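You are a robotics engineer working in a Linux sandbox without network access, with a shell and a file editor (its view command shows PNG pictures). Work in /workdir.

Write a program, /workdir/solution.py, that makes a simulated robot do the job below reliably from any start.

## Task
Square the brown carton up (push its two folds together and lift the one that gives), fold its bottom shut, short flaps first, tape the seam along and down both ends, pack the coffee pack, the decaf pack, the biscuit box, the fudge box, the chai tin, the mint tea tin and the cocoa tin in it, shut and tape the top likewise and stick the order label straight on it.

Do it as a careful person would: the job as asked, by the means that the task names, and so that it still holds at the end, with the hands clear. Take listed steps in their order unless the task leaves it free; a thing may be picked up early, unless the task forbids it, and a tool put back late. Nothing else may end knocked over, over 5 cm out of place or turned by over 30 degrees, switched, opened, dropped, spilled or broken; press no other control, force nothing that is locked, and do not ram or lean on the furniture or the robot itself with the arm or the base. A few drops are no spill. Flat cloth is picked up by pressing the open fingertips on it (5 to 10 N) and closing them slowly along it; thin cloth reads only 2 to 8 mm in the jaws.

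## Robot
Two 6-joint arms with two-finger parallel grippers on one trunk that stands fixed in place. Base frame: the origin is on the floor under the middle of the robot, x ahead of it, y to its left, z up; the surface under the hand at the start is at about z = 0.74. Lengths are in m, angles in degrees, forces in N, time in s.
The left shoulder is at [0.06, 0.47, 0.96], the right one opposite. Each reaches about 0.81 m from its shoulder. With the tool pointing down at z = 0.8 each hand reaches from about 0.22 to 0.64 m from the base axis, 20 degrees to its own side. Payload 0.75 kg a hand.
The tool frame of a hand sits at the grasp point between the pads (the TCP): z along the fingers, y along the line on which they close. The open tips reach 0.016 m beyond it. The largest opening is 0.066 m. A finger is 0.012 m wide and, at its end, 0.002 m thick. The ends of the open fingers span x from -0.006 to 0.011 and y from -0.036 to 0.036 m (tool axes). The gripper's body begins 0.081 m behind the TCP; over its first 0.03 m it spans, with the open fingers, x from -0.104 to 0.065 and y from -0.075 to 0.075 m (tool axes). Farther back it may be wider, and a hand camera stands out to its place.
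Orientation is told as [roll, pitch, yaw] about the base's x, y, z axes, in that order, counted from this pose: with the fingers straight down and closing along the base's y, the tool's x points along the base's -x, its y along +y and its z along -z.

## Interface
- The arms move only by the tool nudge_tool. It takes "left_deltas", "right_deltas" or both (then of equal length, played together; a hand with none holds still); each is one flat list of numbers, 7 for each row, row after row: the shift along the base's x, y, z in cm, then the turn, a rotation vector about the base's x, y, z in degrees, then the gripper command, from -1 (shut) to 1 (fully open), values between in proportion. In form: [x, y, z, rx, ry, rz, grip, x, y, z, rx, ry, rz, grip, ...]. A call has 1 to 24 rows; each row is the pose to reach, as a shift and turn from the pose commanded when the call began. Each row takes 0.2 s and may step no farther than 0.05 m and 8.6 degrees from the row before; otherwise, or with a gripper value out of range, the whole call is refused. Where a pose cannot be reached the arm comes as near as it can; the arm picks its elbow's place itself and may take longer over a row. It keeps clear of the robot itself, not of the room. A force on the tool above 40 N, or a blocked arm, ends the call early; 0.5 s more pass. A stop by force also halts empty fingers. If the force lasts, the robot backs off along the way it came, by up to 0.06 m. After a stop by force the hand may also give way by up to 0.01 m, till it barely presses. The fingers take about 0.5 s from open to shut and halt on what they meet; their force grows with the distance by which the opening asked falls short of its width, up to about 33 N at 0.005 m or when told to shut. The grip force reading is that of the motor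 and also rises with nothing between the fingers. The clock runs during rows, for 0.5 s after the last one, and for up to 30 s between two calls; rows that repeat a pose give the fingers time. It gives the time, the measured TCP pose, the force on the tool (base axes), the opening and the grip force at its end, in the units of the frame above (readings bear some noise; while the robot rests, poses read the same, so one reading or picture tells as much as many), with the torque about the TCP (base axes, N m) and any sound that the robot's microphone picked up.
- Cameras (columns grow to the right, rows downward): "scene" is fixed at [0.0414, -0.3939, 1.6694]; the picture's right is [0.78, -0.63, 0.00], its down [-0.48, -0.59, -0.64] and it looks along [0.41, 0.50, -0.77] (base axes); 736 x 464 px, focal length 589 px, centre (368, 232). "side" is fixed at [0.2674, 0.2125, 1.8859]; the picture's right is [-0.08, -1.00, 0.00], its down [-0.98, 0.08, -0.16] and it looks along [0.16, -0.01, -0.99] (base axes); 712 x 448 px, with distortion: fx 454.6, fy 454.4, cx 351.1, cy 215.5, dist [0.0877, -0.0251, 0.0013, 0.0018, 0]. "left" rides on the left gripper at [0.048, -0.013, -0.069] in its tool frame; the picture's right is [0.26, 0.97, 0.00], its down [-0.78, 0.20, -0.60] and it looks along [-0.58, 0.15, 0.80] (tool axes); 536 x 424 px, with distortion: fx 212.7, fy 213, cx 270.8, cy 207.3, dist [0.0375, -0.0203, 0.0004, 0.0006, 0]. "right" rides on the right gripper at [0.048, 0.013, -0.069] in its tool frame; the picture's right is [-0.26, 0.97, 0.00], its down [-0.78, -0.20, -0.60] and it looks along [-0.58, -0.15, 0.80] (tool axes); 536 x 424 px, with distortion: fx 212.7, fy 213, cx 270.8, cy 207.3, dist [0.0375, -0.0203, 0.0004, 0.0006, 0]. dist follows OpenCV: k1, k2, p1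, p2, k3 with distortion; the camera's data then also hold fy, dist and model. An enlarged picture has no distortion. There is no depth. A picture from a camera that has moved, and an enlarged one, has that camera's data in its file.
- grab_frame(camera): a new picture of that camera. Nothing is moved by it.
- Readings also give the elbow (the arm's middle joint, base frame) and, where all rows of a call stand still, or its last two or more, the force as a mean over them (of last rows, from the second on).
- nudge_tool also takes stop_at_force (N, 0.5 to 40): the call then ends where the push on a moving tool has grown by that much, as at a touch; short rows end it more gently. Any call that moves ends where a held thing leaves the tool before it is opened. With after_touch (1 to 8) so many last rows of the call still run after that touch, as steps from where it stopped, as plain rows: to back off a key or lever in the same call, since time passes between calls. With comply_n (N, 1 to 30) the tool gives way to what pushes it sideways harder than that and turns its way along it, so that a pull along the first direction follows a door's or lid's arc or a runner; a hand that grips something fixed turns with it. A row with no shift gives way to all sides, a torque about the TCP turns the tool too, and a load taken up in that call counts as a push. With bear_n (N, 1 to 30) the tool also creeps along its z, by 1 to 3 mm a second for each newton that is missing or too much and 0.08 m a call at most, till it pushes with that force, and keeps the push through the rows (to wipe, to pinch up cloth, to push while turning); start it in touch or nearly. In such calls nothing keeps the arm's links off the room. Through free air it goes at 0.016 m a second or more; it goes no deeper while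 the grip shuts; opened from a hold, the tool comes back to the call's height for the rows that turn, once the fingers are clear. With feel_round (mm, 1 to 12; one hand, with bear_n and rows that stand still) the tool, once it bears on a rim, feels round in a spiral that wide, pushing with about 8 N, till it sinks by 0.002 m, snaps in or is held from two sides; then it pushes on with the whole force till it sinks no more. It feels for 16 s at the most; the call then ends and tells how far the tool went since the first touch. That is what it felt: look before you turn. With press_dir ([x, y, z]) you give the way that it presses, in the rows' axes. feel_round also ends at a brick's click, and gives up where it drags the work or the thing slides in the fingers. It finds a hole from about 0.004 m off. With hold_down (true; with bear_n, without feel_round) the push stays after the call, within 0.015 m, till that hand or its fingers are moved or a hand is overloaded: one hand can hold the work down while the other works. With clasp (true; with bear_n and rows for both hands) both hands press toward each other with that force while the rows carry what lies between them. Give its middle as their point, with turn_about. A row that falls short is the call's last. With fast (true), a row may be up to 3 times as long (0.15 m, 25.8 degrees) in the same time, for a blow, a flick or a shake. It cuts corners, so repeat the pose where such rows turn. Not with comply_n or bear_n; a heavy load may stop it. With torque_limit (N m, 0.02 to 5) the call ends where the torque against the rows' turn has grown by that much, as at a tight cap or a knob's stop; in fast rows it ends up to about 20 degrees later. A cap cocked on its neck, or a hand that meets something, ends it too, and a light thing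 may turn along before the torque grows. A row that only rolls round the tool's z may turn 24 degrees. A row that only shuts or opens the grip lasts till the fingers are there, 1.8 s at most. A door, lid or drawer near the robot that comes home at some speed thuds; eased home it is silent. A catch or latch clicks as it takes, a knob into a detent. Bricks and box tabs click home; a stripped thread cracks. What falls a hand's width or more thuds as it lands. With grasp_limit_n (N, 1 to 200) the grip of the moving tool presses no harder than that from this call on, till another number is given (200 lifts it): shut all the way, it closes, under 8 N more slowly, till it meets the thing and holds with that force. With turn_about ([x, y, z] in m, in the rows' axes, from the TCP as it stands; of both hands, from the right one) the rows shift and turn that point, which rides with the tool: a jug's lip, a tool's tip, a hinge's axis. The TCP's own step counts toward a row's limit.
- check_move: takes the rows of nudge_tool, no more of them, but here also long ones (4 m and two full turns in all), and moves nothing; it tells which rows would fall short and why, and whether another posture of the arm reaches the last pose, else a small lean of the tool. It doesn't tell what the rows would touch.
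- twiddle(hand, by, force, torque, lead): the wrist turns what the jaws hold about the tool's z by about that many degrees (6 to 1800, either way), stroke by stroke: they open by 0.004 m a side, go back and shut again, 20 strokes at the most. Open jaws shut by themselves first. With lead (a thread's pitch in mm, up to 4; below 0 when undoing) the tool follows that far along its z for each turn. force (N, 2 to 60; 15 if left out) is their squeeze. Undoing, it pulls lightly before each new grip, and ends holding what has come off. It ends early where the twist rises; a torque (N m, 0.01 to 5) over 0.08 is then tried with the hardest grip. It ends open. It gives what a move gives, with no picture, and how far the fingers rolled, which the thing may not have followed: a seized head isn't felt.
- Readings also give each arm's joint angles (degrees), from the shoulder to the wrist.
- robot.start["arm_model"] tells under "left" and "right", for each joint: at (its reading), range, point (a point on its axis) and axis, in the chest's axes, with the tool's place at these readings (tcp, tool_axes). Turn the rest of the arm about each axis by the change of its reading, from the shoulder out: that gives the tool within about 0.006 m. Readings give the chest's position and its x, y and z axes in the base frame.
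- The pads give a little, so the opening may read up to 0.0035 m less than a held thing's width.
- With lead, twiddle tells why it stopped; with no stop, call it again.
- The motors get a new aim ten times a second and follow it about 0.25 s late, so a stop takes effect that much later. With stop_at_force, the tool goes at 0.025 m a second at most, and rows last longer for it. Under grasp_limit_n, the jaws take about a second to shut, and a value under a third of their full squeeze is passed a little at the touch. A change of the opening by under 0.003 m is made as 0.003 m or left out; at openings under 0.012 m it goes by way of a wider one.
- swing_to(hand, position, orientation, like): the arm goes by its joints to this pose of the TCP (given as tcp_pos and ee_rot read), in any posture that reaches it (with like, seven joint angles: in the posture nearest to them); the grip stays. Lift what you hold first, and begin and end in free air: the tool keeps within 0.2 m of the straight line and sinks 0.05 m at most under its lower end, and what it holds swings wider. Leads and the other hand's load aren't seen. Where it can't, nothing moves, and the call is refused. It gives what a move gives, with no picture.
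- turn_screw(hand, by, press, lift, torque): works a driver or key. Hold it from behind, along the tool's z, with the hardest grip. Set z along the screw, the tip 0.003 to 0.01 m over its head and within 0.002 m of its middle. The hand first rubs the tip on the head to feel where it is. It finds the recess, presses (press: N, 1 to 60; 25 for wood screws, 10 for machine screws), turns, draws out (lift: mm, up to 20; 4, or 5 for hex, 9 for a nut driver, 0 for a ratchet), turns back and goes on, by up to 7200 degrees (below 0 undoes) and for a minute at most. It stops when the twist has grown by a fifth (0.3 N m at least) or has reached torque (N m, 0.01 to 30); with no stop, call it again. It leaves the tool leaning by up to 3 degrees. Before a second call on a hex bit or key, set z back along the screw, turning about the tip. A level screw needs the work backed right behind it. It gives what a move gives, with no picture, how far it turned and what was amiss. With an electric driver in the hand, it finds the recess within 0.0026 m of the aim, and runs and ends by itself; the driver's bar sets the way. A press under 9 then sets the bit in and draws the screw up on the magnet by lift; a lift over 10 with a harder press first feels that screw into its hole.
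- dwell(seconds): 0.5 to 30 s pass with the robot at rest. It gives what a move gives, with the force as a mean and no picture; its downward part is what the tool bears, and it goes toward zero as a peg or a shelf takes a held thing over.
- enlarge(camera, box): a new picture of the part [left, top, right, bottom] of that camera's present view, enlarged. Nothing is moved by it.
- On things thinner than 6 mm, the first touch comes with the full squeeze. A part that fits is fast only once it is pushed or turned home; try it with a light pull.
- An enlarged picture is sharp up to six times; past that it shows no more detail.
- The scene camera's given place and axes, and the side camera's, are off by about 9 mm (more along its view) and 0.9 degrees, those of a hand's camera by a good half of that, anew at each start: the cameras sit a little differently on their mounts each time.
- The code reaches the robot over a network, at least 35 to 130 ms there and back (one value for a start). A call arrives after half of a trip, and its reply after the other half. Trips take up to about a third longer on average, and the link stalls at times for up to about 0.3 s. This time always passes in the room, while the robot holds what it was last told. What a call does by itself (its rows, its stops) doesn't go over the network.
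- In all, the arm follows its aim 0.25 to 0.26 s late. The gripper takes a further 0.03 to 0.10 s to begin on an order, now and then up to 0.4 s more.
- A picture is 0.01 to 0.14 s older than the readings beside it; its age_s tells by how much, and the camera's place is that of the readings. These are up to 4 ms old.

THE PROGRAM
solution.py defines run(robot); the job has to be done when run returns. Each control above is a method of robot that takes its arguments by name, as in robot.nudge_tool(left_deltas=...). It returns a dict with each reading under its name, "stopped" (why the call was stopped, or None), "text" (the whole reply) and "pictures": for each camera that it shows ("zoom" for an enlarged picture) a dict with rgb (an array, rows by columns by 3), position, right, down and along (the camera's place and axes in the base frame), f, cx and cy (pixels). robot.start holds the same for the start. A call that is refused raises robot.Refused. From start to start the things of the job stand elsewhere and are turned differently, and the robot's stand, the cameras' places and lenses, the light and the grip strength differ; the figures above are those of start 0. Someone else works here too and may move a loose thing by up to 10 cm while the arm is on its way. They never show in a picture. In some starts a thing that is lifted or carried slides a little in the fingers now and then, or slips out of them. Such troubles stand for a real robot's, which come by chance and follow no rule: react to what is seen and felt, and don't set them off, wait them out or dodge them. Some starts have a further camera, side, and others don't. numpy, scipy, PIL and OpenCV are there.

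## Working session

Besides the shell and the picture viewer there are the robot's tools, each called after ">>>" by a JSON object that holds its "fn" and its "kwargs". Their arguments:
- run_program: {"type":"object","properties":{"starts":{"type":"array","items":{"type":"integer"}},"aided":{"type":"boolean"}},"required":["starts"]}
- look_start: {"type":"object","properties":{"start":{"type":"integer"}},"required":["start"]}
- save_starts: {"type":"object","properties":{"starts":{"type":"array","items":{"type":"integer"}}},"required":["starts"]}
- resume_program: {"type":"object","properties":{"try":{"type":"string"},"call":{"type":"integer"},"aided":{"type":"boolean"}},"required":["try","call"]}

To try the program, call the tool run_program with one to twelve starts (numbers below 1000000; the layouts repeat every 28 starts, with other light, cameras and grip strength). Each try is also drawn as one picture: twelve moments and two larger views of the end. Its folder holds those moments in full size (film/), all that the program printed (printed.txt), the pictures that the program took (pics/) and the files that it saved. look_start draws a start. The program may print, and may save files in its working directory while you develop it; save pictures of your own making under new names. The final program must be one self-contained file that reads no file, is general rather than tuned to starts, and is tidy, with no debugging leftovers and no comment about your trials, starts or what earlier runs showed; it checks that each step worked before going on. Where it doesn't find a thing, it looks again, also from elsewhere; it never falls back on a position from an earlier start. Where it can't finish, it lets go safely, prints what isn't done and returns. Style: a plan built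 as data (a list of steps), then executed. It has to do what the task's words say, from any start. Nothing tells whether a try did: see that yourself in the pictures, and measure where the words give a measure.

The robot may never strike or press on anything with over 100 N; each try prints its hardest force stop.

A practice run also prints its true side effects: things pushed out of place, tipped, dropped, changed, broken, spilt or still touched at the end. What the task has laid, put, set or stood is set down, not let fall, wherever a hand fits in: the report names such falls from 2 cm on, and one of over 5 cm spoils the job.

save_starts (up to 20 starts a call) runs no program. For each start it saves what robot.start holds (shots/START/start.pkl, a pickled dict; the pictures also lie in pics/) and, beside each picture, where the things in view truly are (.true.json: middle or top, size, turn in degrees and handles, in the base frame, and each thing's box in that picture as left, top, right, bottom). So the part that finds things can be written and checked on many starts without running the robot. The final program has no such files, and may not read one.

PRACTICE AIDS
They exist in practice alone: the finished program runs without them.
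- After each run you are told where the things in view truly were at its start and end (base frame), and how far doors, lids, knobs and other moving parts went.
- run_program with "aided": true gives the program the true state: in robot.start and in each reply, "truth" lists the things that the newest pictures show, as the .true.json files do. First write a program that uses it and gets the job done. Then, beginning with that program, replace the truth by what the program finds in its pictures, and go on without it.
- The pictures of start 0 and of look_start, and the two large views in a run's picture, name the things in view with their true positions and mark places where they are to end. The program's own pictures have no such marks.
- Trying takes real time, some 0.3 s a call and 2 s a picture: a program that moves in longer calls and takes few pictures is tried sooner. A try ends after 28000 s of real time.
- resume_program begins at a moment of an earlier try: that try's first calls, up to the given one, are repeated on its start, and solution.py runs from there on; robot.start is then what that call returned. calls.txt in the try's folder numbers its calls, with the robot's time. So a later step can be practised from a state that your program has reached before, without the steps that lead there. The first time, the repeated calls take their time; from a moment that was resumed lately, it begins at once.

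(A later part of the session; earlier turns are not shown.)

```bash
cd /workdir; sed -n 800,1250p solution.py
```

```text
    """A step can't be done."""


class Overload(Failed):
    """A move was stopped by force; it has the rows that are left, {arm: [(pose, grip, force), ...]}."""

    def __init__(self, why, rows):
        super().__init__(why)
        self.rows = rows


class Rig:
    """Moves the two arms along paths of absolute poses."""

    def __init__(self, robot, obstacles):
        self.robot, self.obstacles = robot, obstacles
        self.left, self.right = Arm("left", robot.start), Arm("right", robot.start)
        self.arms = [self.left, self.right]
        self.reply, self.sounds = robot.start, []

    def take(self, reply):
        """Takes in the readings and sounds of a reply; fails if the call was cut short."""
        self.reply = reply
        self.sounds += [sound for line in reply["text"].splitlines() if line.startswith("heard:") for sound in line[6:].replace(",", " ").split()]
        for arm in self.arms:
            arm.read(reply)
        short = np.array(re.findall(r"short by ([\d.]+) m and ([\d.]+) degrees", reply["text"]), float).reshape(-1, 2)
        stopped = reply.get("stopped") or ("a pose was out of reach" if np.any(short > (0.012, 4)) else None)
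        if stopped:
            for arm in self.arms:
                arm.aim, arm.sent, arm.sense, arm.load = arm.pose, arm.told, np.zeros(6), np.zeros(3)
            raise Failed(stopped)

    def other(self, arm):
        return self.arms[arm is self.left]

    def wait(self, seconds):
        self.take(self.robot.dwell(seconds=seconds))

    def play(self, rows, touching=(), **options):
        """Plays {arm: [(pose, grip, force), ...]}, all of one length."""
        orders = {}
        for arm, own in rows.items():
            q, orders[arm] = arm.posture(arm.aim if arm in touching else arm.pose, arm.joints), [arm.sent]
            for pose, _, force in own:
                order, q = arm.order(pose, force, q)
                orders[arm].append(order)
        steps = []
        for k in range(len(own)):
            n = math.ceil(max((np.array(o[k].gap(o[k + 1])) / ROW_LIMIT).max() for o in orders.values()) + 1e-9)
            steps += [(k, (i + 1) / n) for i in range(n)]
        size = math.ceil(len(steps) / math.ceil(len(steps) / MOST_ROWS))
        for first in range(0, len(steps), size):
            args = dict(options)
            for arm, own in rows.items():
                numbers = args[arm.name + "_deltas"] = []
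                for k, share in steps[first:first + size]:
                    order = orders[arm][k].toward(orders[arm][k + 1], share)
                    numbers += map(float, [*(100 * (order.p - arm.sent.p)), *turn_of(order.R @ arm.sent.R.T), own[k][1]])
                arm.sent, (arm.aim, arm.grip, arm.load) = order, own[k]
            try:
                self.take(self.robot.nudge_tool(**args))
            except Failed as stop:
                row = re.search(r"row (\d+).*force on the tool", str(stop))
                if not row:
                    raise
                k = steps[first + max(int(row[1]) - 2, 0)][0]
                raise Overload(str(stop), {arm: own[k:] for arm, own in rows.items()})
        for arm in rows:
            if arm not in touching:
                arm.learn_sag()

    def follow(self, paths, speed=0.2, spin=40.0, grips=None, loads=None, hold=0, tries=3, **options):
        """Moves arms in step through {arm: [pose, ...]}, at so many m/s and degrees/s at most.

        `grips` and `loads` give an arm's gripper command and the force with which it is to push, for all of its poses or for each.
        The joints' friction adds to the force that is read, so a push that is stopped by force goes on more gently.
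        """
        rows = {arm: [] for arm in paths}
        legs = max(len(p) for p in paths.values())
        filled = lambda first, rest: [first] + list(rest) + [rest[-1]] * (legs - len(rest))
        way = {arm: filled(arm.aim, p) for arm, p in paths.items()}
        load = {arm: filled(arm.load, np.atleast_2d((loads or {}).get(arm, np.zeros(3)))) for arm in paths}
        for k in range(legs):
            gaps = np.array([[*way[arm][k].gap(way[arm][k + 1]), norm(load[arm][k + 1] - load[arm][k])] for arm in paths])
            n = max(1, math.ceil((gaps / vec(speed, spin, 15.0)).max() / ROW_TIME - 1e-6))
            for arm in paths:
                grip = np.broadcast_to((grips or {}).get(arm, arm.grip), legs)[k]
                rows[arm] += [(way[arm][k].toward(way[arm][k + 1], t), grip, (1 - t) * load[arm][k] + t * load[arm][k + 1])
                              for t in np.arange(1, n + 1) / n]
        for r in rows.values():
            r += [r[-1]] * hold
        pushing = {arm: [(arm.aim, arm.grip, arm.load)] for arm in self.arms if arm.load.any()}
        try:
            self.play(rows, **options)
        except Overload as stop:
            if tries == 1 or not any(own[0][2].any() for own in stop.rows.values()):
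                raise
            poses, grips, forces = ({arm: [row[k] for row in own] for arm, own in {**pushing, **stop.rows}.items()} for k in range(3))
            self.follow(poses, min(speed, 0.06), spin, grips, {arm: 0.85 * np.array(own) for arm, own in forces.items()},
                        tries=tries - 1, **{**options, "touching": list(poses)})

    def move(self, arm, *poses, grip=None, load=None, **options):
        self.follow({arm: poses}, grips={} if grip is None else {arm: grip}, loads={} if load is None else {arm: load}, **options)

    def push(self, arm, *poses, speed=0.05, **options):
        """A move in touch with something."""
        self.move(arm, *poses, speed=speed, touching=[arm], **options)

    def settle(self, *arms, within=0.0015):
        """Trims free arms onto their aims."""
        for _ in range(3):
            off = [arm for arm in arms if norm(arm.aim.p - arm.pose.p) > within]
            if off:
                self.follow({arm: [arm.aim] for arm in off})

    def grip(self, arm, width, hold=3, **options):
        """Opens or shuts the jaws where they are; gives the opening that they reach."""
        self.push(arm, arm.aim, grip=jaws(width), load=arm.load, hold=hold, **options)
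        return arm.opening

    def clearance(self, arm, opening, blocks=None):
        """A function that gives the free room round an arm at some joint angles, or at a pose.

        That is for the bare arm among some blocks, or else for the arm and its load among all there is.
        """
        other = self.other(arm)
        others, radii = (np.zeros((0, 3)), np.zeros(0)) if blocks else other.balls(other.joints + other.offsets, other.opening)
        at, axes, half = (np.array(part) for part in zip(*[(pose.p, pose.R, np.array(size) / 2) for pose, size in blocks or self.obstacles()]))

        def room(q):
            points, own = arm.balls(arm.postures(q)[0][0] if isinstance(q, Pose) else q, opening, not blocks)
            beyond = np.abs((points - at[:, None]) @ axes) - half[:, None]
            apart = np.linalg.norm(np.maximum(beyond, 0), axis=2) + np.minimum(beyond.max(2), 0)
            between = np.linalg.norm(points - others[:, None], axis=2) - radii[:, None] - 0.01
            return (np.vstack([apart, between]) - own).min()
        return room

    def route(self, arm, pose, opening, margin=0.025):
        """Joint angles along a free way to a pose, straight in the joint angles but for a detour or two; nothing if there is none."""
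        room = self.clearance(arm, opening)
        first, last = arm.posture(arm.aim, arm.joints) + arm.offsets, arm.postures(pose)[0][0]
        ends = [(q, room(q) - 0.002) for q in (first, last)]
        steps = lambda a, b, size: np.linspace(a, b, 1 + math.ceil(np.abs((b - a) * JOINT_SWEEP).max() / size + 1e-6))[1:]
        needed = lambda q: min(margin, *[spare + 0.0008 * max(0, np.abs((q - end) * JOINT_SWEEP).max() - 3) for end, spare in ends])
        free = lambda a, b: all(room(q) > needed(q) for size in (12, 2.5) for q in steps(a, b, size))
        is_open = lambda q: (arm.chain(q)[1] - arm.shoulder) @ heading(-arm.side * q[0]) > 0.14 and room(q) > margin
        length = lambda way: np.linalg.norm(np.diff(way, axis=0) * JOINT_SWEEP, axis=1).sum()
        dice = np.random.default_rng(0)
        detour = lambda t, spread: np.clip(first + t * (last - first) + dice.normal(0, spread, 6) * vec(1, 1, 1, 1.3, 1.3, 2), *EASY_RANGE.T)
        ways = [[first, last]] + sorted(([first, detour(dice.random(), dice.uniform(5, 30)), last] for _ in range(300)), key=length)
        ways += sorted(([first, detour(0.1, 20), detour(0.9, 20), last] for _ in range(600)), key=length)
        for way in ways:
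            if all(map(is_open, way[1:-1])) and all(free(a, b) for a, b in zip(way, way[1:])):
                return np.vstack([first] + [steps(a, b, 1) for a, b in zip(way, way[1:])])
        return None

    def travel(self, paths, grip=None, speed=0.22, spin=40.0):
        """Takes arms clear of everything to the first poses of {arm: [pose, ...]}, and straight on through the others.

        The grip is for empty hands.
        """
        opening = lambda arm: max(arm.opening, 0.033 * (1 + (-1 if grip is None else grip)))
        ways = {arm: self.route(arm, path[0], opening(arm)) for arm, path in paths.items()}
        blocked = [arm for arm in ways if ways[arm] is None]
        if len(blocked) == len(ways):
            raise Failed("the %s hand has no free way" % blocked[0].name)
        ways = {arm: paced(arm, way, 0.9 * ROW_TIME * vec(speed, spin)) for arm, way in ways.items() if arm not in blocked}
        if blocked or (len(ways) == 2 and meet(ways)):
            for arm in sorted(paths, key=lambda arm: arm in blocked):
                self.travel({arm: paths[arm]}, grip, speed, spin)
        else:
            self.follow({arm: [arm.chain(q)[2] for q in way[:-1]] + list(paths[arm]) for arm, way in ways.items()},
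                        speed, spin, {arm: grip for arm in ways if grip is not None and not arm.holds})

    def vantage(self, arm, target, eyes):
        """The handiest pose that has an arm's camera look at a target from one of some places, the first ones by choice."""
        room, options = self.clearance(arm, 0.066), []
        for rank, eye in enumerate(eyes):
            for roll in range(0, 360, 20):
                axes = tool_axes(target - eye, heading(roll)) @ rot(Y, 12)
                pose = Pose(eye - axes @ vec(0.048, -0.013 * arm.side, -0.069), axes)
                q, slack = arm.postures(pose)[0][0], arm.slack(pose)
                if slack > 3:
                    options.append((25 * rank + norm((q - arm.joints) * JOINT_SWEEP) / 2 - 2 * min(slack, 15), pose))
        for _, pose in sorted(options, key=lambda option: option[0]):
            if room(pose) > 0.03:
                return pose
        return None

    def look(self, arm):
        view = View(self.robot.grab_frame(camera=arm.name)["pictures"][arm.name], arm)
        if arm.grey is not None:
            view.balance(arm.grey)
            view.clear = arm.clear
        return view


def gap_to(blocks, points):
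    """How near some points come to some blocks."""
    return min(np.linalg.norm(np.maximum(np.abs(pose.inv() @ np.array(points)) - np.array(size) / 2, 0), axis=1).min() for pose, size in blocks)


def paced(arm, way, most):
    """Thins out the joint angles of a way, so that each step moves and turns the tool by about so much."""
    poses = [arm.chain(q)[2] for q in way]
    sizes = np.maximum([(np.array(a.gap(b)) / most).max() for a, b in zip(poses, poses[1:])], np.abs(np.diff(way, axis=0)).max(1) / 12)
    done = np.r_[0, np.cumsum(sizes)]
    return np.column_stack([np.interp(np.linspace(0, done[-1], math.ceil(done[-1] + 1e-6) + 1)[1:], done, joint) for joint in way.T])


def meet(ways):
    """Whether two arms come near each other when they go their ways in step."""
    for k in range(max(map(len, ways.values()))):
        (a, ra), (b, rb) = (arm.balls(way[min(k, len(way) - 1)], 0.066) for arm, way in ways.items())
        if (np.linalg.norm(a[:, None] - b, axis=2) - ra[:, None] - rb).min() < 0.03:
            return True
    return False


# ---------------------------------------------------------------- the job: looking

# pairs of places from which the two hands look round: x, y, z and turns about x, y, z from pointing down
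SURVEY = [((0.36, 0.39, 0.91, -40, -5, 90), (0.51, -0.01, 0.95, 35, -30, 75)),
          ((0.46, 0.13, 1.11, -50, -30, 90), (0.47, -0.44, 0.92, 35, 5, 90)),
          ((0.40, 0.12, 0.94, 15, -30, 60), (0.30, -0.41, 0.94, 25, -20, 90)),
          ((0.43, 0.22, 0.90, -50, 20, 0), (0.49, -0.41, 0.91, 45, -10, 0)),
          ((0.44, 0.16, 0.90, 0, -10, -90), (0.45, -0.25, 1.00, 45, -25, -90)),
          ((0.30, 0.24, 0.92, -20, -30, -90), (0.33, -0.36, 1.03, 0, -15, 0)),
          ((0.36, 0.32, 0.90, -40, -20, -15), (0.45, -0.03, 0.92, 40, 5, 30)),
          ((0.36, 0.35, 1.03, 0, -10, 0), (0.35, -0.02, 0.99, 5, -25, 30))]
# the table, the beam that carries the arms, and what stands at the table's back
ROOM = [(Pose((0.5, 0, TABLE - 0.1)), (1.2, 2.4, 0.2)), (Pose((0, 0, 0.7)), (0.3, 1.2, 0.28)), (Pose((0.86, 0.1, 0.87)), (0.2, 0.7, 0.26))]
UNSEEN = (Pose((0.5, 0, TABLE)), (0.6, 1.6, 0.16))  # what may stand on the table before it has been looked over
# places from which a hand looks at the carton (ahead of it, to the hand's side of it, height), each with others in its stead
OVER = ((-0.03, 0.14, 1.26), (-0.04, 0.16, 1.22), (-0.05, 0.18, 1.2), (-0.1, 0.24, 1.2))
BESIDE = ((-0.04, 0.3, 1.14), (-0.04, 0.3, 1.08), (-0.06, 0.24, 1.16), (-0.1, 0.36, 1.1), (0, 0.36, 1.05))
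AHEAD = ((0.12, 0.24, 1.14), (0.12, 0.24, 1.08), (0.1, 0.26, 1.04), (0.06, 0.3, 1.08), (0, 0.36, 1.05))
BEHIND = ((-0.18, 0.17, 1.18), (-0.16, 0.18, 1.14), (-0.14, 0.2, 1.1), (-0.14, 0.3, 1.1))
SPOT = vec(0.39, -0.05)  # where both hands reach all round the carton


class Eyes:
    """Keeps track of where the things are."""

    def __init__(self, robot):
        self.rig = Rig(robot, self.obstacles)
        self.arms = self.left, self.right = self.rig.arms
        self.carton, self.gun, self.label = Carton(), tape_gun(), order_label()
        self.goods = {item.name: item for item in goods()}
        self.things = [self.gun, self.label, *self.goods.values()]
        self.gun_home = self.held = self.holding = None
        self.attempt, self.extra, self.veer = 0, 0.0, np.zeros(3)

    def obstacles(self, *but):
        if self.carton.pose is None:
            return ROOM + [UNSEEN]
        return ROOM + [block for thing in [self.carton] + self.things if thing not in but for block in thing.bulk()]

    def lookalikes(self):
        """The outlines of the things on the table that may show in the colour of card."""
        return [thing.pose @ outline for thing, outline in
                [(self.gun, drum(0.062, 0.055, (0.036, 0.0085, 0))), (self.gun, block((0.09, 0.08, 0.055), (0.115, -0.025, 0)))]
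                + [(item, block(item.size + 0.008)) for item in self.goods.values()] if thing.pose and thing.on_table]

    def look_round(self):
        views = []
        for pair in SURVEY:
            poses = [Pose(p[:3], rot(X, p[3]) @ rot(Y, p[4]) @ rot(Z, p[5]) @ DOWN) for p in pair]
            self.rig.travel({arm: [pose, pose] for arm, pose in zip(self.arms, poses)}, grip=1)
            views += [self.rig.look(arm) for arm in self.arms]
        return views

    def survey(self):
        """Looks the table over, finds the things and learns the arms' and cameras' errors from them."""
        views, flat = self.look_round() + (self.look_over() if self.attempt else []), flat_carton()
        for arm in self.arms:
            study_hand(arm, [view for view in views if view.arm is arm])
        calibrate(self.arms, views, self.gun, flat, list(self.goods.values()))
        for arm in self.arms:
            arm.read(self.rig.reply)
            arm.aim = arm.pose
        if flat.pose is None:
            raise Failed("the carton isn't found")
        flat.arrange(vec(*flat.state[:2], wrap(flat.state[2], 180)))
        self.carton.arrange(np.r_[(flat.pose @ (Y * WIDTH / 2))[:2], flat.state[2], FLAT, np.zeros(8)])
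        for thing in self.things:
            if thing.pose is None:
                self.pick_out(thing, views, BENCH)
        for thing in self.things:
            if thing.pose is None:
                self.find(thing)
        self.gun_home = self.gun.state

    def are_found(self):
        return self.gun_home is not None

    def pick_out(self, thing, views, area):
        """Searches an area for a thing, on its side too if it has fallen; leaves it where it was thought to be unless it is found."""
        known = thing.state, thing.pose
        others = [other for other in self.things if other is not thing and other.pose and other.on_table]
        avoid = [(other.pose @ other.foot, other.size[1] / 2 + 0.012) for other in others]
        if self.carton.pose and not self.carton.lying and thing in self.things:
            avoid += [(self.carton.pose @ (x * X), 0.1) for x in (-0.04, 0.04)]

        def best_fit():
            place, fit = search(views, thing, area, avoid)
            thing.arrange(place)
            return refine(views, thing) if fit > 0.45 else 0.0, (thing.state, thing.pose)

        fit, found = best_fit()
        if thing.has_fallen and fit < 0.75:
            thing.tip()
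            if best_fit()[0] > max(fit + 0.05, 0.55):
                return True
            thing.tip()
        thing.state, thing.pose = found if fit > 0.45 else known
        return fit > 0.45

    def confirm(self, thing, views):
        """Updates a thing's place from fresh pictures; false if they don't show it thereabouts."""
        known = thing.state
        if thing is self.carton:
            sigma = np.r_[0.02, 0.02, 6, np.zeros(9)]
            stays = match(views, thing, sigma, self.lookalikes()) > 0.8 and np.all(np.abs(thing.state - known) <= sigma * 0.7)
            thing.arrange(known)
            return stays
        if refine(views, thing) > 0.7:
            return True
        thing.arrange(known)
        return self.pick_out(thing, views, around(known, 0.13))

    def seek(self, thing):
        """Looks for a thing where it was, from several sides, and then all over the table; gives whether it is found."""
        if thing.pose:
            target = thing.pose @ (Z * thing.size[2])
            for arm in sorted(self.arms, key=lambda arm: norm(arm.shoulder - target)):
                for swing in (0, 50, -50):
                    toward = rot(Z, swing) @ unit((arm.shoulder - target) * vec(1, 1, 0))
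                    pose = self.rig.vantage(arm, target, [target + out * toward + up * Z for out, up in ((0.08, 0.25), (0.18, 0.25), (0.2, 0.35))])
                    if pose:
                        self.rig.travel({arm: [pose, pose]}, grip=1)
                        if self.pick_out(thing, [self.rig.look(arm)], around(thing.state, 0.15)):
                            return True
        return self.pick_out(thing, self.look_over(), BENCH)

    def find(self, thing):
        if thing is self.carton:
            self.watch()
        elif not self.seek(thing):
            raise Failed("the %s isn't found" % thing.name)

    def look_over(self):
        """Pictures of the whole table from high up."""
        views = []
        for arm in self.arms:
            for x, y in ((0.6, 0.05), (0.3, 0.05), (0.33, 0.5), (0.6, 0.45)):
                target = vec(x, y * arm.side, TABLE)
                pose = self.rig.vantage(arm, target, [vec(0.6 * x + 0.12, (0.5 * y + 0.17) * arm.side, z) for z in (1.16, 1.1, 1.2)])
                if pose:
                    self.rig.travel({arm: [pose, pose]}, grip=1)
                    views.append(self.rig.look(arm))
        return views

    def stand_back(self, *arms, eyes=BESIDE):
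        """Takes hands to where they are out of the way and see the carton; gives those that get there."""
        target = self.carton.pose.p + 0.02 * Z
        poses = {arm: self.rig.vantage(arm, target, [vec(target[0] + x, target[1] + y * arm.side, z) for x, y, z in eyes]) for arm in arms}
        paths = {arm: [pose, pose] for arm, pose in poses.items() if pose}
        if paths:
            self.rig.travel(paths, grip=1)
        return list(paths)

    def watch(self, *arms):
        """Looks at the carton and fits its place and its folds; gives the pictures."""
        carton, arms = self.carton, arms or self.arms
        look = lambda eyes: [self.rig.look(arm) for arm in self.stand_back(*arms, eyes=eyes)]
        known, over = carton.state, look(OVER)
        sigma = np.r_[0.04, 0.04, 12, 30 if carton.lying else 3, np.zeros(4), np.full(4, 0 if carton.lying else 20)]
        for eyes in (BESIDE, AHEAD, BEHIND):
            views = over + look(eyes)
            for turn in (0, 35, -35, 70, -70) if views else ():
                carton.arrange(known + turn * (np.arange(12) == 2))
                if match(views, carton, sigma, self.lookalikes()) > 0.85 and refine(views, carton, sigma / 4) > 0.55:
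                    return views
            carton.arrange(known)
        raise Failed("the carton isn't as it should be")

    def stays(self, thing, paths):
        """Takes open hands along {arm: [pose, ...]} as long as a look from each pose shows a thing where it was."""
        first = thing.pose
        for poses in zip(*paths.values()):
            self.rig.travel({arm: [pose] for arm, pose in zip(paths, poses)}, grip=1)
            self.rig.settle(*paths, within=0.003)
            for _ in range(3):
                last = thing.pose
                if not self.confirm(thing, [self.rig.look(arm) for arm in paths]):
                    self.find(thing)
                    return False
                if last.is_near(thing.pose, 0.004, 3):
                    break
            if not first.is_near(thing.pose, 0.015, 8):
                return False
        return True

    def approach(self, thing, plan):
        """Brings the hands to where they begin on a thing; `plan` gives their paths and whatever else it has chosen, which is handed on."""
        for _ in range(5):
            paths, choice = plan()
            if self.stays(thing, paths):
                return choice
        raise Failed("the %s doesn't stay put" % thing.name)

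    def set_down(self, arm, pose, opening, speed=0.05):
        """Lowers what a hand holds onto what is to bear it, and opens the jaws so far."""
        thing, arm.weight = arm.holds, 0.0
        self.rig.push(arm, pose, speed=speed, hold=1)
        thing.on_table = True
        arm.carry()
        self.rig.grip(arm, opening, hold=2)


def best_of(options, what):
    """The choice with the highest score among (score, choice); a score of None rules it out."""
    options = [option for option in options if option[0] is not None]
    if not options:
        raise Failed("there is no way to " + what)
    return max(options, key=lambda option: option[0])[1]


def ease(arm, poses, room=None, enough=10.0):
    """How much an arm has to spare at the tightest of some poses, up to enough; None if it can't take them all."""
    spare = enough
    for pose in poses:
        spare = min(spare, arm.slack(pose))
        if spare < 1:
            return None
    if np.abs(np.diff([arm.postures(pose)[0][0] for pose in poses], axis=0)).max(initial=0) > 140:
        return None
    if room:
        spare = min(spare, min(room(pose) for pose in poses) / 0.001 + 1)
    return spare if spare >= 1 else None


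def less(score, cost):
    return None if score is None else score - cost


# ---------------------------------------------------------------- the job: the carton
```

```bash
cd /workdir; sed -n 1250,1690p solution.py
```

```text
def on_flap(top, outward, along, fold, radius, off=0.0):
    """A point on an upper flap's outer face, or so far off it, and that face's normal; `outward` tells which flap."""
    hinge = outward * (vec(LENGTH, WIDTH, 0) + BOARD) / 2 + along + Z * (HINGES[int(outward[1] != 0)] - HINGES[1])
    c, s = math.cos(math.radians(fold)), math.sin(math.radians(fold))
    normal = outward * c + Z * s
    return top @ (hinge + radius * (Z * c - outward * s) + (BOARD + off) * normal), top.R @ normal


def pinch(flap, along, depth, skew, roll):
    """The tool pose that has a flap between the pads, so far from its free edge."""
    return flap.pose @ Pose((along, 0, FLAP - depth), tool_axes(rot(Y, skew) @ -Z, roll * Y))


class Folder(Eyes):
    """Squares, moves, folds and turns the carton."""

    def square(self):
        """Pushes the flat carton's folds together, raises the one that gives and creases the tube open.

        It gives only to a push between its two layers, so the fingertips find their height from the table.
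        On the way up the right jaws narrow, till they sit on the corner and can press it down.
        """
        rig, left, right, carton = self.rig, self.left, self.right, self.carton
        base = lambda: Pose(vec(*carton.state[:2], TABLE), rot(Z, carton.state[2]))

        def fence(shear, x):
            up = np.interp(shear, [62, 100], [0, 0.065])
            axes = tool_axes(lean(np.interp(shear, [30, 62, 100], [18, 24, 58]), -90), Y)
            return base() @ fingertip(vec(x, 0.124 - up / math.tan(math.radians(shear)), 0.004 + up), axes, -0.004)

        first = FLAT if carton.state[SHEAR] < 6 else min(carton.state[SHEAR], 80)
        width = lambda shear: np.interp(shear, [max(first, 30), max(first + 10, 70)], [0.066, 0.014])

        def straddle(shear, forward, up=0.0):
            fold = vec(0, -0.117, 0.003 + up) - WIDTH * rot(X, -shear) @ Y
            return base() @ fingertip(fold, rot(X, np.interp(shear, [10, 90], [15, 40])) @ tool_axes(lean(forward, 0), Y), -width(shear) / 2)

        def plan():
            across, room = base().R[:, 1], rig.clearance(left, 0.008, self.obstacles(carton)[1:])
            stand = lambda x: fence(first, x).shifted(0.008 * across + 0.003 * Z)
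            places = [(less(ease(left, [stand(x), fence(100, x)], room), 100 * abs(x)), x) for x in (0, -0.015, 0.015, -0.03, 0.03)]
            if all(score is None for score, _ in places):
                self.fetch(min(self.goods.values(), key=lambda item: item.gap(stand(0).p)))
                return plan()
            x = best_of(places, "hold the carton's fold")
            forward = best_of([(less(ease(right, [straddle(s, f) for s in (FLAT, 60, 133)], enough=5), abs(f - 8) / 10), f)
                               for f in (0, 8, 15, 22, 30, 38)], "reach the carton's fold")
            return {left: [stand(x).shifted(0.075 * Z)], right: [straddle(first, forward).shifted(0.07 * Z - 0.026 * across)]}, (x, forward)

        def squeeze(*shears):
            """Takes the fingers along with the folds; gives how far they are apart in the end."""
            rig.follow({left: [fence(s, x) for s in shears], right: [straddle(s, forward, up) for s in shears]}, speed=0.07, touching=self.arms,
                       grips={right: [jaws(width(s)) for s in shears]},
                       loads={left: [-0.85 * (push(s) @ across) * across - np.interp(s, [55, 62], [4, 0]) * Z for s in shears],
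                              right: [push(s) for s in shears]})
            return norm(left.pose @ vec(0.0025, 0, 0.016) - right.pose @ vec(0.0025, -0.033, 0.016))

        x, forward = self.approach(carton, plan)
        across, up = base().R[:, 1], (0.001, 0.0025, -0.0005, 0.001)[self.attempt] if first == FLAT else 0.0
        ready = {left: fence(first, x).shifted(0.008 * across + 0.003 * Z), right: straddle(first, forward).shifted(-0.026 * across)}
        push = lambda s: (base().R @ unit(LENGTH * Y + WIDTH * rot(X, -s) @ Y) * np.interp(s, [FLAT, 5, 10, 20, 45, 90], [6, 21, 21, 15, 8, 3])
                          - np.interp(s, [80, 100], [0, 6]) * Z)
        rig.grip(left, 0.008, grasp_limit_n=200)
        rig.follow({arm: [pose] for arm, pose in ready.items()}, speed=0.1)
        rig.settle(left, right, within=0.003)
        if first == FLAT:
            rig.follow({left: [ready[left].shifted(-0.005 * Z)], right: [ready[right].shifted(-0.011 * Z)]},
                       loads=dict.fromkeys(self.arms, -2 * Z), speed=0.03, touching=self.arms)
            up += (right.pose @ vec(0.0025, -0.033, 0.016))[2] - TABLE - 0.006 * math.sin(math.radians(forward))
            for gap in (0.026, 0.02, 0.014, 0.008):
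                rig.move(right, straddle(first, forward, up).shifted(-gap * across), speed=0.03)
        rig.follow({left: [fence(first, x)], right: [straddle(first, forward, up)]}, loads={left: -4 * Z}, speed=0.03, touching=self.arms)
        apart = squeeze(first, first)
        if first == FLAT and not 0.005 < apart - squeeze(5, 10, 20, 30) < 0.026:
            squeeze(20, 10, first)
            rig.follow({arm: [pose, pose.shifted(0.08 * Z)] for arm, pose in ready.items()}, touching=self.arms)
            raise Failed("the fold doesn't give")
        squeeze(*[s for s in (10, 20, 30, 40, 50, 55, 62, 70, 80, 90, 100) if s > (30 if first == FLAT else first)])
        rig.push(left, left.aim.shifted(0.02 * across), left.aim.shifted(0.14 * across + 0.06 * Z), speed=0.2)
        rig.push(right, *[straddle(s, forward) for s in (110, 120, 133)], load=[push(s) for s in (110, 120, 133)], speed=0.07)
        rig.wait(8)
        rig.push(right, *[straddle(s, forward) for s in (125, 115, 105, 95, 85)], load=np.outer([-5, -5, -4, -2, 0], Z), speed=0.08)
        rig.move(right, right.aim.back(0.06))
        carton.expect(SHEAR, 88)
        self.watch()

    def is_square(self):
        return abs(self.carton.state[SHEAR] - 90) < 10

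    def carry_by_flap(self, options, way, what):
        """Pinches a flap in the easiest of some manners and takes the carton along a way.

        A manner is (cost, arm, flap, how far the pinch may bend it at first, along, depth, skew, roll).
        """
        rig, carton = self.rig, self.carton
        hover = lambda pose, distance: pose.back(distance).shifted(0.02 * Z)

        def plan():
            scored, around = [], self.obstacles(carton)
            for cost, arm, number, bend, *manner in options:
                flap = carton.pieces[number]
                pose = pinch(flap, *manner)
                first = pose.turned(flap.pose.R[:, 0], bend)
                poses = [place @ carton.pose.inv() @ pose for place in way()]
                score = ease(arm, [hover(first, 0.06), first] + poses + [poses[-1].back(0.06)], enough=4)
                beside = [block for piece in carton.pieces[4:] if piece is not flap for block in piece.bulk()]
                if score and ease(arm, [first], rig.clearance(arm, 0.045, beside)) and ease(arm, poses, rig.clearance(arm, 0.045, around)):
                    scored.append((score - cost, (arm, first, pose)))
            arm, first, _ = choice = best_of(scored, what)
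            return {arm: [hover(first, 0.045)]}, choice

        arm, first, pose = self.approach(carton, plan)
        rig.move(arm, first, speed=0.08, grip=jaws(0.045))
        if rig.grip(arm, 0, grasp_limit_n=200) < 0.0008:
            raise Failed("the flap isn't between the fingers")
        rig.push(arm, *[place @ carton.pose.inv() @ pose for place in way()], speed=0.1, spin=35)
        rig.grip(arm, 0.04, hold=2)
        rig.move(arm, arm.aim.back(0.06))

    def stand_up(self):
        """Stands the tube on the work spot with its bottom flaps up."""
        carton = self.carton
        end = Pose(vec(*SPOT, TABLE + HINGES[1] + FLAP), np.column_stack([Y, X, -Z]))
        half = vec(LENGTH / 2 + BOARD, WIDTH / 2 + BOARD, HINGES[1] + FLAP)

        def way():
            poses = [carton.pose.toward(end, t) for t in np.linspace(0, 1, 17)]
            return [Pose(vec(*pose.p[:2], TABLE + np.abs(pose.R[2]) @ half + 0.04), pose.R) for pose in poses] + [end]

        self.carry_by_flap([(abs(skew - 30) / 10 + 80 * along - bend / 4, arm, LOWER[1], bend, -arm.side * along, 0.012, -arm.side * skew, roll)
                            for arm, bend, along, skew, roll in product(self.arms, (0, -8, -14), (0, 0.025, 0.06), (30, 45), (1, -1))],
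                           way, "stand the carton up")
        carton.lying = False
        carton.arrange(np.r_[SPOT, 90, 90, np.zeros(8)])
        self.watch()

    def is_standing(self):
        return not self.carton.lying

    def shift(self, yaw, lift):
        """Brings the carton onto the work spot at a yaw, by an upright long flap."""
        carton = self.carton
        end = lambda: Pose(vec(*SPOT, carton.pose.p[2]), rot(Z, yaw))
        way = lambda: [carton.pose.toward(end(), t).shifted(lift * Z) for t in np.linspace(0, 1, 7)] + [end()]
        for _ in range(4):
            if carton.pose.is_near(end(), 0.015, 5) or self.are_folded(LONG, 25):
                return
            self.carry_by_flap([(abs(skew) / 20 + abs(carton.state[flap]) / 3, arm, flap, 0, 0, 0.016, skew, roll) for arm in self.arms
                                for flap in LONG for skew in (0, -20, 20, -35, 35) for roll in (1, -1)], way, "move the carton")
            carton.expect([0, 1, 2], [*SPOT, yaw])
            self.watch()
        raise Failed("the carton doesn't get to the work spot")

    def fold_short(self, most, slants):
        """Folds both short flaps in, past level, and holds them there till the creases keep them down."""
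        rig, carton = self.rig, self.carton

        def hand(arm, fold, off=0.0):
            top = carton.top.turned(Z, 180 * (carton.state[2] < 0))
            point, normal = on_flap(top, arm.side * X, -0.042 * Y, fold, 0.055, off)
            slant = np.tan(np.radians([np.interp(fold, [0, most], slants), 25]))
            return fingertip(point, top.R @ tool_axes(-vec(arm.side * slant[0], slant[1], 1), X)), normal

        def sweep(folds, force):
            rig.follow({arm: [hand(arm, fold)[0] for fold in folds] for arm in self.arms}, speed=0.08, touching=self.arms,
                       loads={arm: [-force(fold) * hand(arm, fold)[1] for fold in folds] for arm in self.arms})

        first = lambda: min(0, *carton.state[SHORT])
        self.approach(carton, lambda: ({arm: [hand(arm, first(), 0.03)[0].shifted(0.06 * Z)] for arm in self.arms}, None))
        rig.follow({arm: [arm.aim] * 3 + [hand(arm, first(), 0.014)[0]] for arm in self.arms}, grips=dict.fromkeys(self.arms, -1), grasp_limit_n=200)
        rig.settle(*self.arms, within=0.003)
        sweep(np.linspace(first(), most, 14), lambda fold: np.interp(fold, [0, 70], [0, 6.5]))
        rig.wait(8)
        sweep(np.linspace(most - 15, most / 2, 5), lambda fold: np.interp(fold, [most / 2 + 15, most - 15], [0, 3]))
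        rig.follow({arm: [arm.aim.shifted(0.14 * Z)] for arm in self.arms})
        carton.expect(SHORT, 0.61 * most)
        self.watch()

    def are_folded(self, flaps, least):
        return self.carton.state[flaps].min() > least

    def trap_short(self):
        """Wedges the springy short flaps down and folds one long flap over them, which then keeps them in."""
        rig, left, right, carton = self.rig, self.left, self.right, self.carton
        wedge = lambda: carton.top @ fingertip(vec(0.052, 0.015, -0.008), rot(Y, -20) @ tool_axes(lean(12, 90), -X), -0.034)

        def hand(fold):
            pose = max((fingertip(vec(0.097, (WIDTH + BOARD) / 2, 0.055), tool_axes(lean(45, 180), roll * Y)) for roll in (1, -1)), key=lambda p: p.R[2, 0])
            return carton.top @ pose.turned(X, fold, Y * (WIDTH + BOARD) / 2)

        first = lambda: hand(carton.state[LONG[0]])
        self.approach(carton, lambda: ({left: [wedge().shifted(0.14 * Z)], right: [first().back(0.065)]}, None))
        rig.follow({left: [wedge().shifted(0.06 * Z)], right: [first()]}, speed=0.08, grips={right: jaws(0.033)})
        if rig.grip(right, 0, grasp_limit_n=200) < 0.0008:
            raise Failed("the flap isn't between the fingers")
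        rig.push(left, wedge(), load=-3 * Z)
        rig.push(right, *map(hand, (10, 20, 30, 45)), load=-4 * Z, spin=25)
        rig.push(left, wedge().shifted(0.14 * Z), wedge().shifted(0.15 * Z + 0.1 * Y), speed=0.12)
        rig.push(right, hand(55), hand(70), load=-4 * Z, spin=25)
        rig.wait(4)
        rig.push(right, hand(55), hand(40), spin=25)
        rig.grip(right, 0.033, hold=2)
        rig.move(right, hand(40).back(0.07))
        carton.expect(LONG[0], 40)
        self.watch()

    def fold_long(self):
        """Folds both long flaps shut; the left hand stays on them, a finger on each.

        Stiff flaps are folded together, each backing the other; one that is creased is pinned down first.
        """
        rig, left, right, carton = self.rig, self.left, self.right, self.carton

        def hand(arm, share, off=0.0):
            first = carton.state[LONG[arm is right]]
            fold = np.interp(share, [0, 1], [np.interp(first, [-90, 0, 8, 48], [-90, 0, 0, 38]), 90])
            point, normal = on_flap(carton.top, arm.side * Y, X * (-0.027 if arm is left else -0.05), fold, np.interp(fold, [0, 45], [0.076, 0.064]), off)
            axes = carton.top.R @ tool_axes(lean(45 if arm is left else 52, -90 * arm.side), -X)
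            return fingertip(point, axes, -0.033 * (arm is left)), normal * np.clip(0.2 + 4.5 * share, 0, 1)

        def sweep(shares, forces):
            rig.follow({arm: [hand(arm, share)[0] for share in shares[arm]] for arm in self.arms}, speed=0.06, touching=self.arms,
                       loads={arm: [-force * hand(arm, share)[1] for share in shares[arm]] for arm, force in zip(self.arms, forces)})

        self.approach(carton, lambda: ({arm: [hand(arm, 0, 0.04)[0].shifted(0.04 * Z)] for arm in self.arms}, None))
        rig.follow({arm: [arm.aim] * 2 + [hand(arm, 0, 0.014)[0]] for arm in self.arms}, grips={right: -1}, grasp_limit_n=200)
        rig.settle(left, right, within=0.003)
        before, shares = carton.pose, np.linspace(0, 1, 10)
        if carton.state[LONG[0]] > 20:
            sweep({left: shares, right: [0]}, (7, 0))
            sweep({left: [1], right: shares}, (14, 7))
        else:
            sweep({left: shares, right: shares}, (7, 7))
        pivot = left.aim @ vec(0.0025, -0.033, 0.016)
        way = [left.aim.turned(carton.top.R[:, 1], 7, pivot).turned(Z, turn, pivot) for turn in (0, 13, 26, 38)] + [left.aim.turned(Z, 38, pivot)]
        rig.push(left, *way, load=np.outer([-7, -7, -7, -7, -15], Z), spin=25)
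        self.holding = left.aim
        rig.move(right, right.aim.shifted(0.015 * Z), right.aim.back(0.12).shifted(0.03 * Z))
        carton.expect(UPPER, 90)
        self.watch(right)
        if not (self.are_folded(LONG, 80) and before.is_near(carton.pose, 0.02, 6)):
            raise Failed("a long flap isn't held down")

    def turn_over(self):
        """Takes the carton between two fingertips below its middle, so that its weight helps as they roll it over, and sets it down."""
        rig, carton = self.rig, self.carton

        def hand(arm, x, height, roll, off=0.0):
            along = lean(79, -90 * arm.side)
            axes = tool_axes(along, rot(along, roll * arm.side) @ (-arm.side * X))
            return carton.pose @ fingertip(vec(x, arm.side * (WIDTH / 2 + BOARD + off), TABLE + height - carton.pose.p[2]), axes)

        def go(*way, force=6.0, **options):
            rig.follow({arm: [hand(arm, *point) for point in way] for arm in self.arms}, speed=0.1, touching=self.arms,
                       loads={arm: -arm.side * force * carton.pose.R[:, 1] for arm in self.arms}, **options)

        self.approach(carton, lambda: ({arm: [hand(arm, 0.012, 0.15, -55, 0.06)] for arm in self.arms}, None))
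        rig.follow({arm: [arm.aim] * 3 + [hand(arm, 0.012, 0.101, -55, 0.012)] for arm in self.arms}, grips=dict.fromkeys(self.arms, -1), grasp_limit_n=200)
        rig.settle(*self.arms)
        go((0.012, 0.101, -55), hold=1)
        go((0.012, 0.21, -55))
        go((0.027, 0.21, 20), (0.042, 0.21, 90))
        go((0.042, 0.15, 90), hold=4)
        go((0.002, 0.12, 110), (-0.018, 0.0905, 130))
        go((-0.018, 0.0905, 130, 0.005), (-0.018, 0.11, 130, 0.04), (-0.018, 0.16, 130, 0.06), force=0.0)

    def is_open_side_up(self):
        """Whether the carton stands with its taped side out of sight."""
        carton = self.carton
        carton.expect(LOWER + UPPER, [90] * 4 + [0] * 4)
        if taped_share(self.watch(), carton.top.shifted((FLAP - BOARD) * Z), SEAM) > 0.5:
            carton.expect(LOWER + UPPER, [0] * 4 + [90] * 4)
        return not self.are_folded(LONG, 45)


# ---------------------------------------------------------------- the job: taping

GUN_HANDLE = vec(-0.052, -0.017, 0.029)
GUN_GRIP = Pose(GUN_HANDLE, tool_axes(lean(48, 0), -Y))
ROLLER = 0.012  # its radius
TAIL = 0.043  # how far the tape goes down each end


class HeldGun(Thing):
    """The gun in a hand; its state is how far it has slid and turned in the fingers."""

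    def __init__(self, gun, arm):
        super().__init__(gun.name, gun.parts, gun.blocks)
        self.gun, self.arm = gun, arm
        self.arrange(np.zeros(6))

    def arrange(self, state):
        self.state = np.array(state, float)
        self.arm.carry(self.gun, GUN_GRIP.inv() @ Pose(GUN_HANDLE + state[:3], from_turn(state[3:])) @ Pose(-GUN_HANDLE))
        self.pose = self.arm.pose @ self.arm.in_hand

    def hand_for(self, top, x, z, pitch):
        """The tool pose that has the gun upright over the seam, nose down by a pitch, with its roller at x, z."""
        return top @ Pose((x, 0, z), rot(Y, pitch) @ rot(X, 90)) @ Pose(-self.gun.contact) @ self.arm.in_hand.inv()


class Taper(Folder):
    """Works the tape gun."""

    def over_gun(self, pose):
        """The hand's poses, by height, over its pose at the lying gun; a little askew or ahead if the arm is cramped."""
        options = []
        for twist, ahead in product(range(-12, 13, 2), (0, 0.005, 0.01, 0.015)):
            over = lambda height, low=pose.turned(Z, twist).shifted(ahead * X): low.shifted(height * Z)
            options.append((less(ease(self.right, [over(0.09), over(0)], enough=4), abs(twist) / 5 + ahead / 0.008), over))
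        return best_of(options, "reach the gun")

    def take_gun(self):
        rig, right, gun = self.rig, self.right, self.gun
        over = lambda height: self.over_gun(gun.pose @ GUN_GRIP)(height)
        self.approach(gun, lambda: ({right: [over(0.09), over(0.05)]}, None))
        rig.move(right, over(0.03), grip=jaws(0.052), speed=0.1)
        rig.move(right, over(0.0), speed=0.08)
        if not 0.017 < rig.grip(right, 0, hold=4, grasp_limit_n=200) < 0.027:
            raise Failed("the gun's handle isn't between the fingers")
        self.held, gun.on_table = HeldGun(gun, right), False
        rig.push(right, right.aim.shifted(0.08 * Z), speed=0.1)
        self.check_gun()

    def check_gun(self):
        """Sees how far the gun has slid and swung in the fingers."""
        views, held, fits = [self.rig.look(self.right)], self.held, []
        known = held.state
        for slide in (0, 0.008, -0.008, 0.016):
            for swing in (0, 7, -7, -14):
                held.arrange(known + vec(slide, 0, 0, 0, swing, 0))
                fits.append((refine(views, held, (0.01, 0.001, 0.005, 1.5, 8, 2)), held.state))
        fit, state = max(fits, key=lambda fit: fit[0])
        held.arrange(state if fit > 0.5 else known)
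        if fit <= 0.5:
            raise Failed("the gun isn't in the hand as it should be")

    def put_gun(self):
        """Lays the gun back where it was found."""
        rig, right, gun = self.rig, self.right, self.gun
        over = lambda height: self.over_gun(gun.pose @ Pose(-self.held.state[0] * X) @ GUN_GRIP)(height)
        for _ in range(3):
            if gun.on_table and np.all(np.abs(wrap(gun.state - self.gun_home)) < (0.03, 0.025, 18)):
                return
            if gun.on_table:
                self.take_gun()
            gun.arrange(self.gun_home)
            rig.travel({right: [over(0.06)]}, speed=0.15, spin=30)
            self.check_gun()
            rig.move(right, over(0.018), speed=0.1)
            rig.settle(right, within=0.003)
            self.set_down(right, over(0.002), 0.052)
            rig.move(right, right.aim.shifted(0.07 * Z), grip=1)
            if not self.confirm(gun, [rig.look(right)]):
                self.find(gun)
        raise Failed("the gun isn't back in its place")

    def roll(self, way, normal=Z, force=0.0, trim=0.0):
        """Rolls the gun through points (x, z, pitch) on a face of the carton, steering it onto the middle and, on a wall, to its height.

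        The load is trimmed by up to so many newtons to keep up the force.
        """
        rig, left, right, top = self.rig, self.left, self.right, self.carton.top
        for point in way:
            push = -(force + self.extra) * top.R @ normal
            rig.follow({right: [self.held.hand_for(top, *point).shifted(top.R @ self.veer)], left: [self.holding]}, speed=0.06, spin=25,
                       touching=self.arms, loads={right: push, left: -16 * Z - 0.3 * push * vec(1, 1, 0)})
            self.extra = np.clip(self.extra + 0.5 * (force - right.felt() @ top.R @ normal), -0.4 * trim, trim)
            miss = (top.inv() @ right.pose @ right.contact - point[1] * Z) * vec(0, 1, abs(normal[0]))
            self.veer = np.clip(self.veer - 0.6 * miss, -0.012, 0.012)

    def ease_off(self, point):
        self.extra, self.veer = 0.0, np.zeros(3)
        self.roll([point])

    def hop(self, *way):
        """Takes the gun through the air to its next face."""
        self.extra, self.veer = 0.0, np.zeros(3)
        self.rig.move(self.right, *[self.held.hand_for(self.carton.top, *point) for point in way], speed=0.08, spin=25)
        self.check_gun()
        self.rig.move(self.right, self.held.hand_for(self.carton.top, *way[-1]))
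        self.rig.settle(self.right, within=0.003)

    def tape(self):
        """Runs the tape up the far end, along the seam and down the near end, and cuts it there."""
        rig, left, right, top = self.rig, self.left, self.right, self.carton.top
        wall, along = LENGTH / 2 + BOARD + ROLLER, lambda *xs: [(x, ROLLER + BOARD / 2, np.interp(x, [-0.115, 0.115], [35, 60])) for x in xs]
        rig.travel({right: [self.held.hand_for(top, wall + 0.03, 0.0, 72)]}, speed=0.15, spin=30)
        self.hop((wall + 0.02, 0.008 - TAIL, 78))
        rig.sounds.clear()
        for force in (1, 2, 4, 6.5, 9, 9, 10.5, 12):
            self.roll([(wall, 0.004 - TAIL, 78)], X, force)
            if "rip" in rig.sounds:
                break
            self.check_gun()
        else:
            self.ease_off((wall + 0.02, 0.004 - TAIL, 78))
            raise Failed("the tape doesn't take on the far end")
        self.roll([(wall, 0.006 - TAIL, 78), (wall, -0.024, 78), (wall, -0.008, 76)], X, max(force, 9))
        self.ease_off((wall + 0.002, -0.004, 74))
        self.hop((wall + 0.002, 0.022, 68), (0.112, 0.022, 60))
        self.roll(along(0.11, 0.11, 0.085, 0.06, 0.04), Z, 9, 6)
        self.holding = top @ fingertip(vec(-0.02, 0.062, 0), tool_axes(lean(45, -90), -X))
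        rig.move(left, left.aim.shifted(0.02 * Z), self.holding.shifted(0.03 * Z + 0.02 * top.R[:, 1]), self.holding.shifted(0.012 * Z), speed=0.1)
        self.roll(along(0.04, 0.01, -0.02, -0.05, -0.08, -0.104), Z, 9, 6)
        self.ease_off((-0.116, 0.018, 34))
        self.hop((-wall - 0.012, 0.018, 33), (-wall - 0.012, -0.014, 30))
        self.roll([(-wall, z, 30) for z in (-0.014, -0.016, -0.028, 0.005 - TAIL)], -X, 7, 2)
        is_cut = lambda: rig.sounds[-1] == "snap"
        for pitch, force in ((36, 4), (42, 4), (48, 4), (53, 5), (58, 6.5), (63, 8), (66, 9.5), (66, 11)):
            if not is_cut():
                self.roll([(-wall, 0.012 - TAIL, pitch)], -X, force)
        self.ease_off((-wall - 0.03, -TAIL, 50))
        rig.move(right, self.held.hand_for(top, -wall - 0.03, 0.04, 50), speed=0.1)
        if not is_cut():
            raise Failed("the tape isn't cut")
        rig.move(left, left.aim.shifted(0.02 * Z), left.aim.back(0.08).shifted(0.03 * Z))
        self.stand_back(left)

    def is_taped(self):
        """Whether the upper flaps lie shut, with tape along the seam and down both ends."""
        views, top = self.watch(), self.carton.top
        if not self.are_folded(LONG, 77) or taped_share(views, top, SEAM) < 0.85:
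            return False
        for end in (1, -1):
            line = [(end * (LENGTH / 2 + BOARD), 0, z) for z in np.linspace(-0.012, -0.03, 7)]
            pose = self.rig.vantage(self.right, top @ line[3], [top @ vec(end * x, -y, z) for x, y, z in
                                                                ((0.25, 0.06, 0.12), (0.22, 0.1, 0.1), (0.2, 0.1, 0.16), (0.19, 0.15, 0.2))])
            if pose:
                self.rig.travel({self.right: [pose, pose]})
                views = [self.rig.look(self.right)]
            if taped_share(views, top, line) < 0.6:
                return False
        return True


# ---------------------------------------------------------------- the job: packing

PACKING_YAW, FLOOR, WORK_RADIUS = -55, -0.0965, 0.165
SLOTS = {"coffee pack": (-0.055, 0.058), "decaf pack": (0.055, 0.058), "biscuit box": (-0.045, -0.058), "fudge box": (0.06, -0.058),
```

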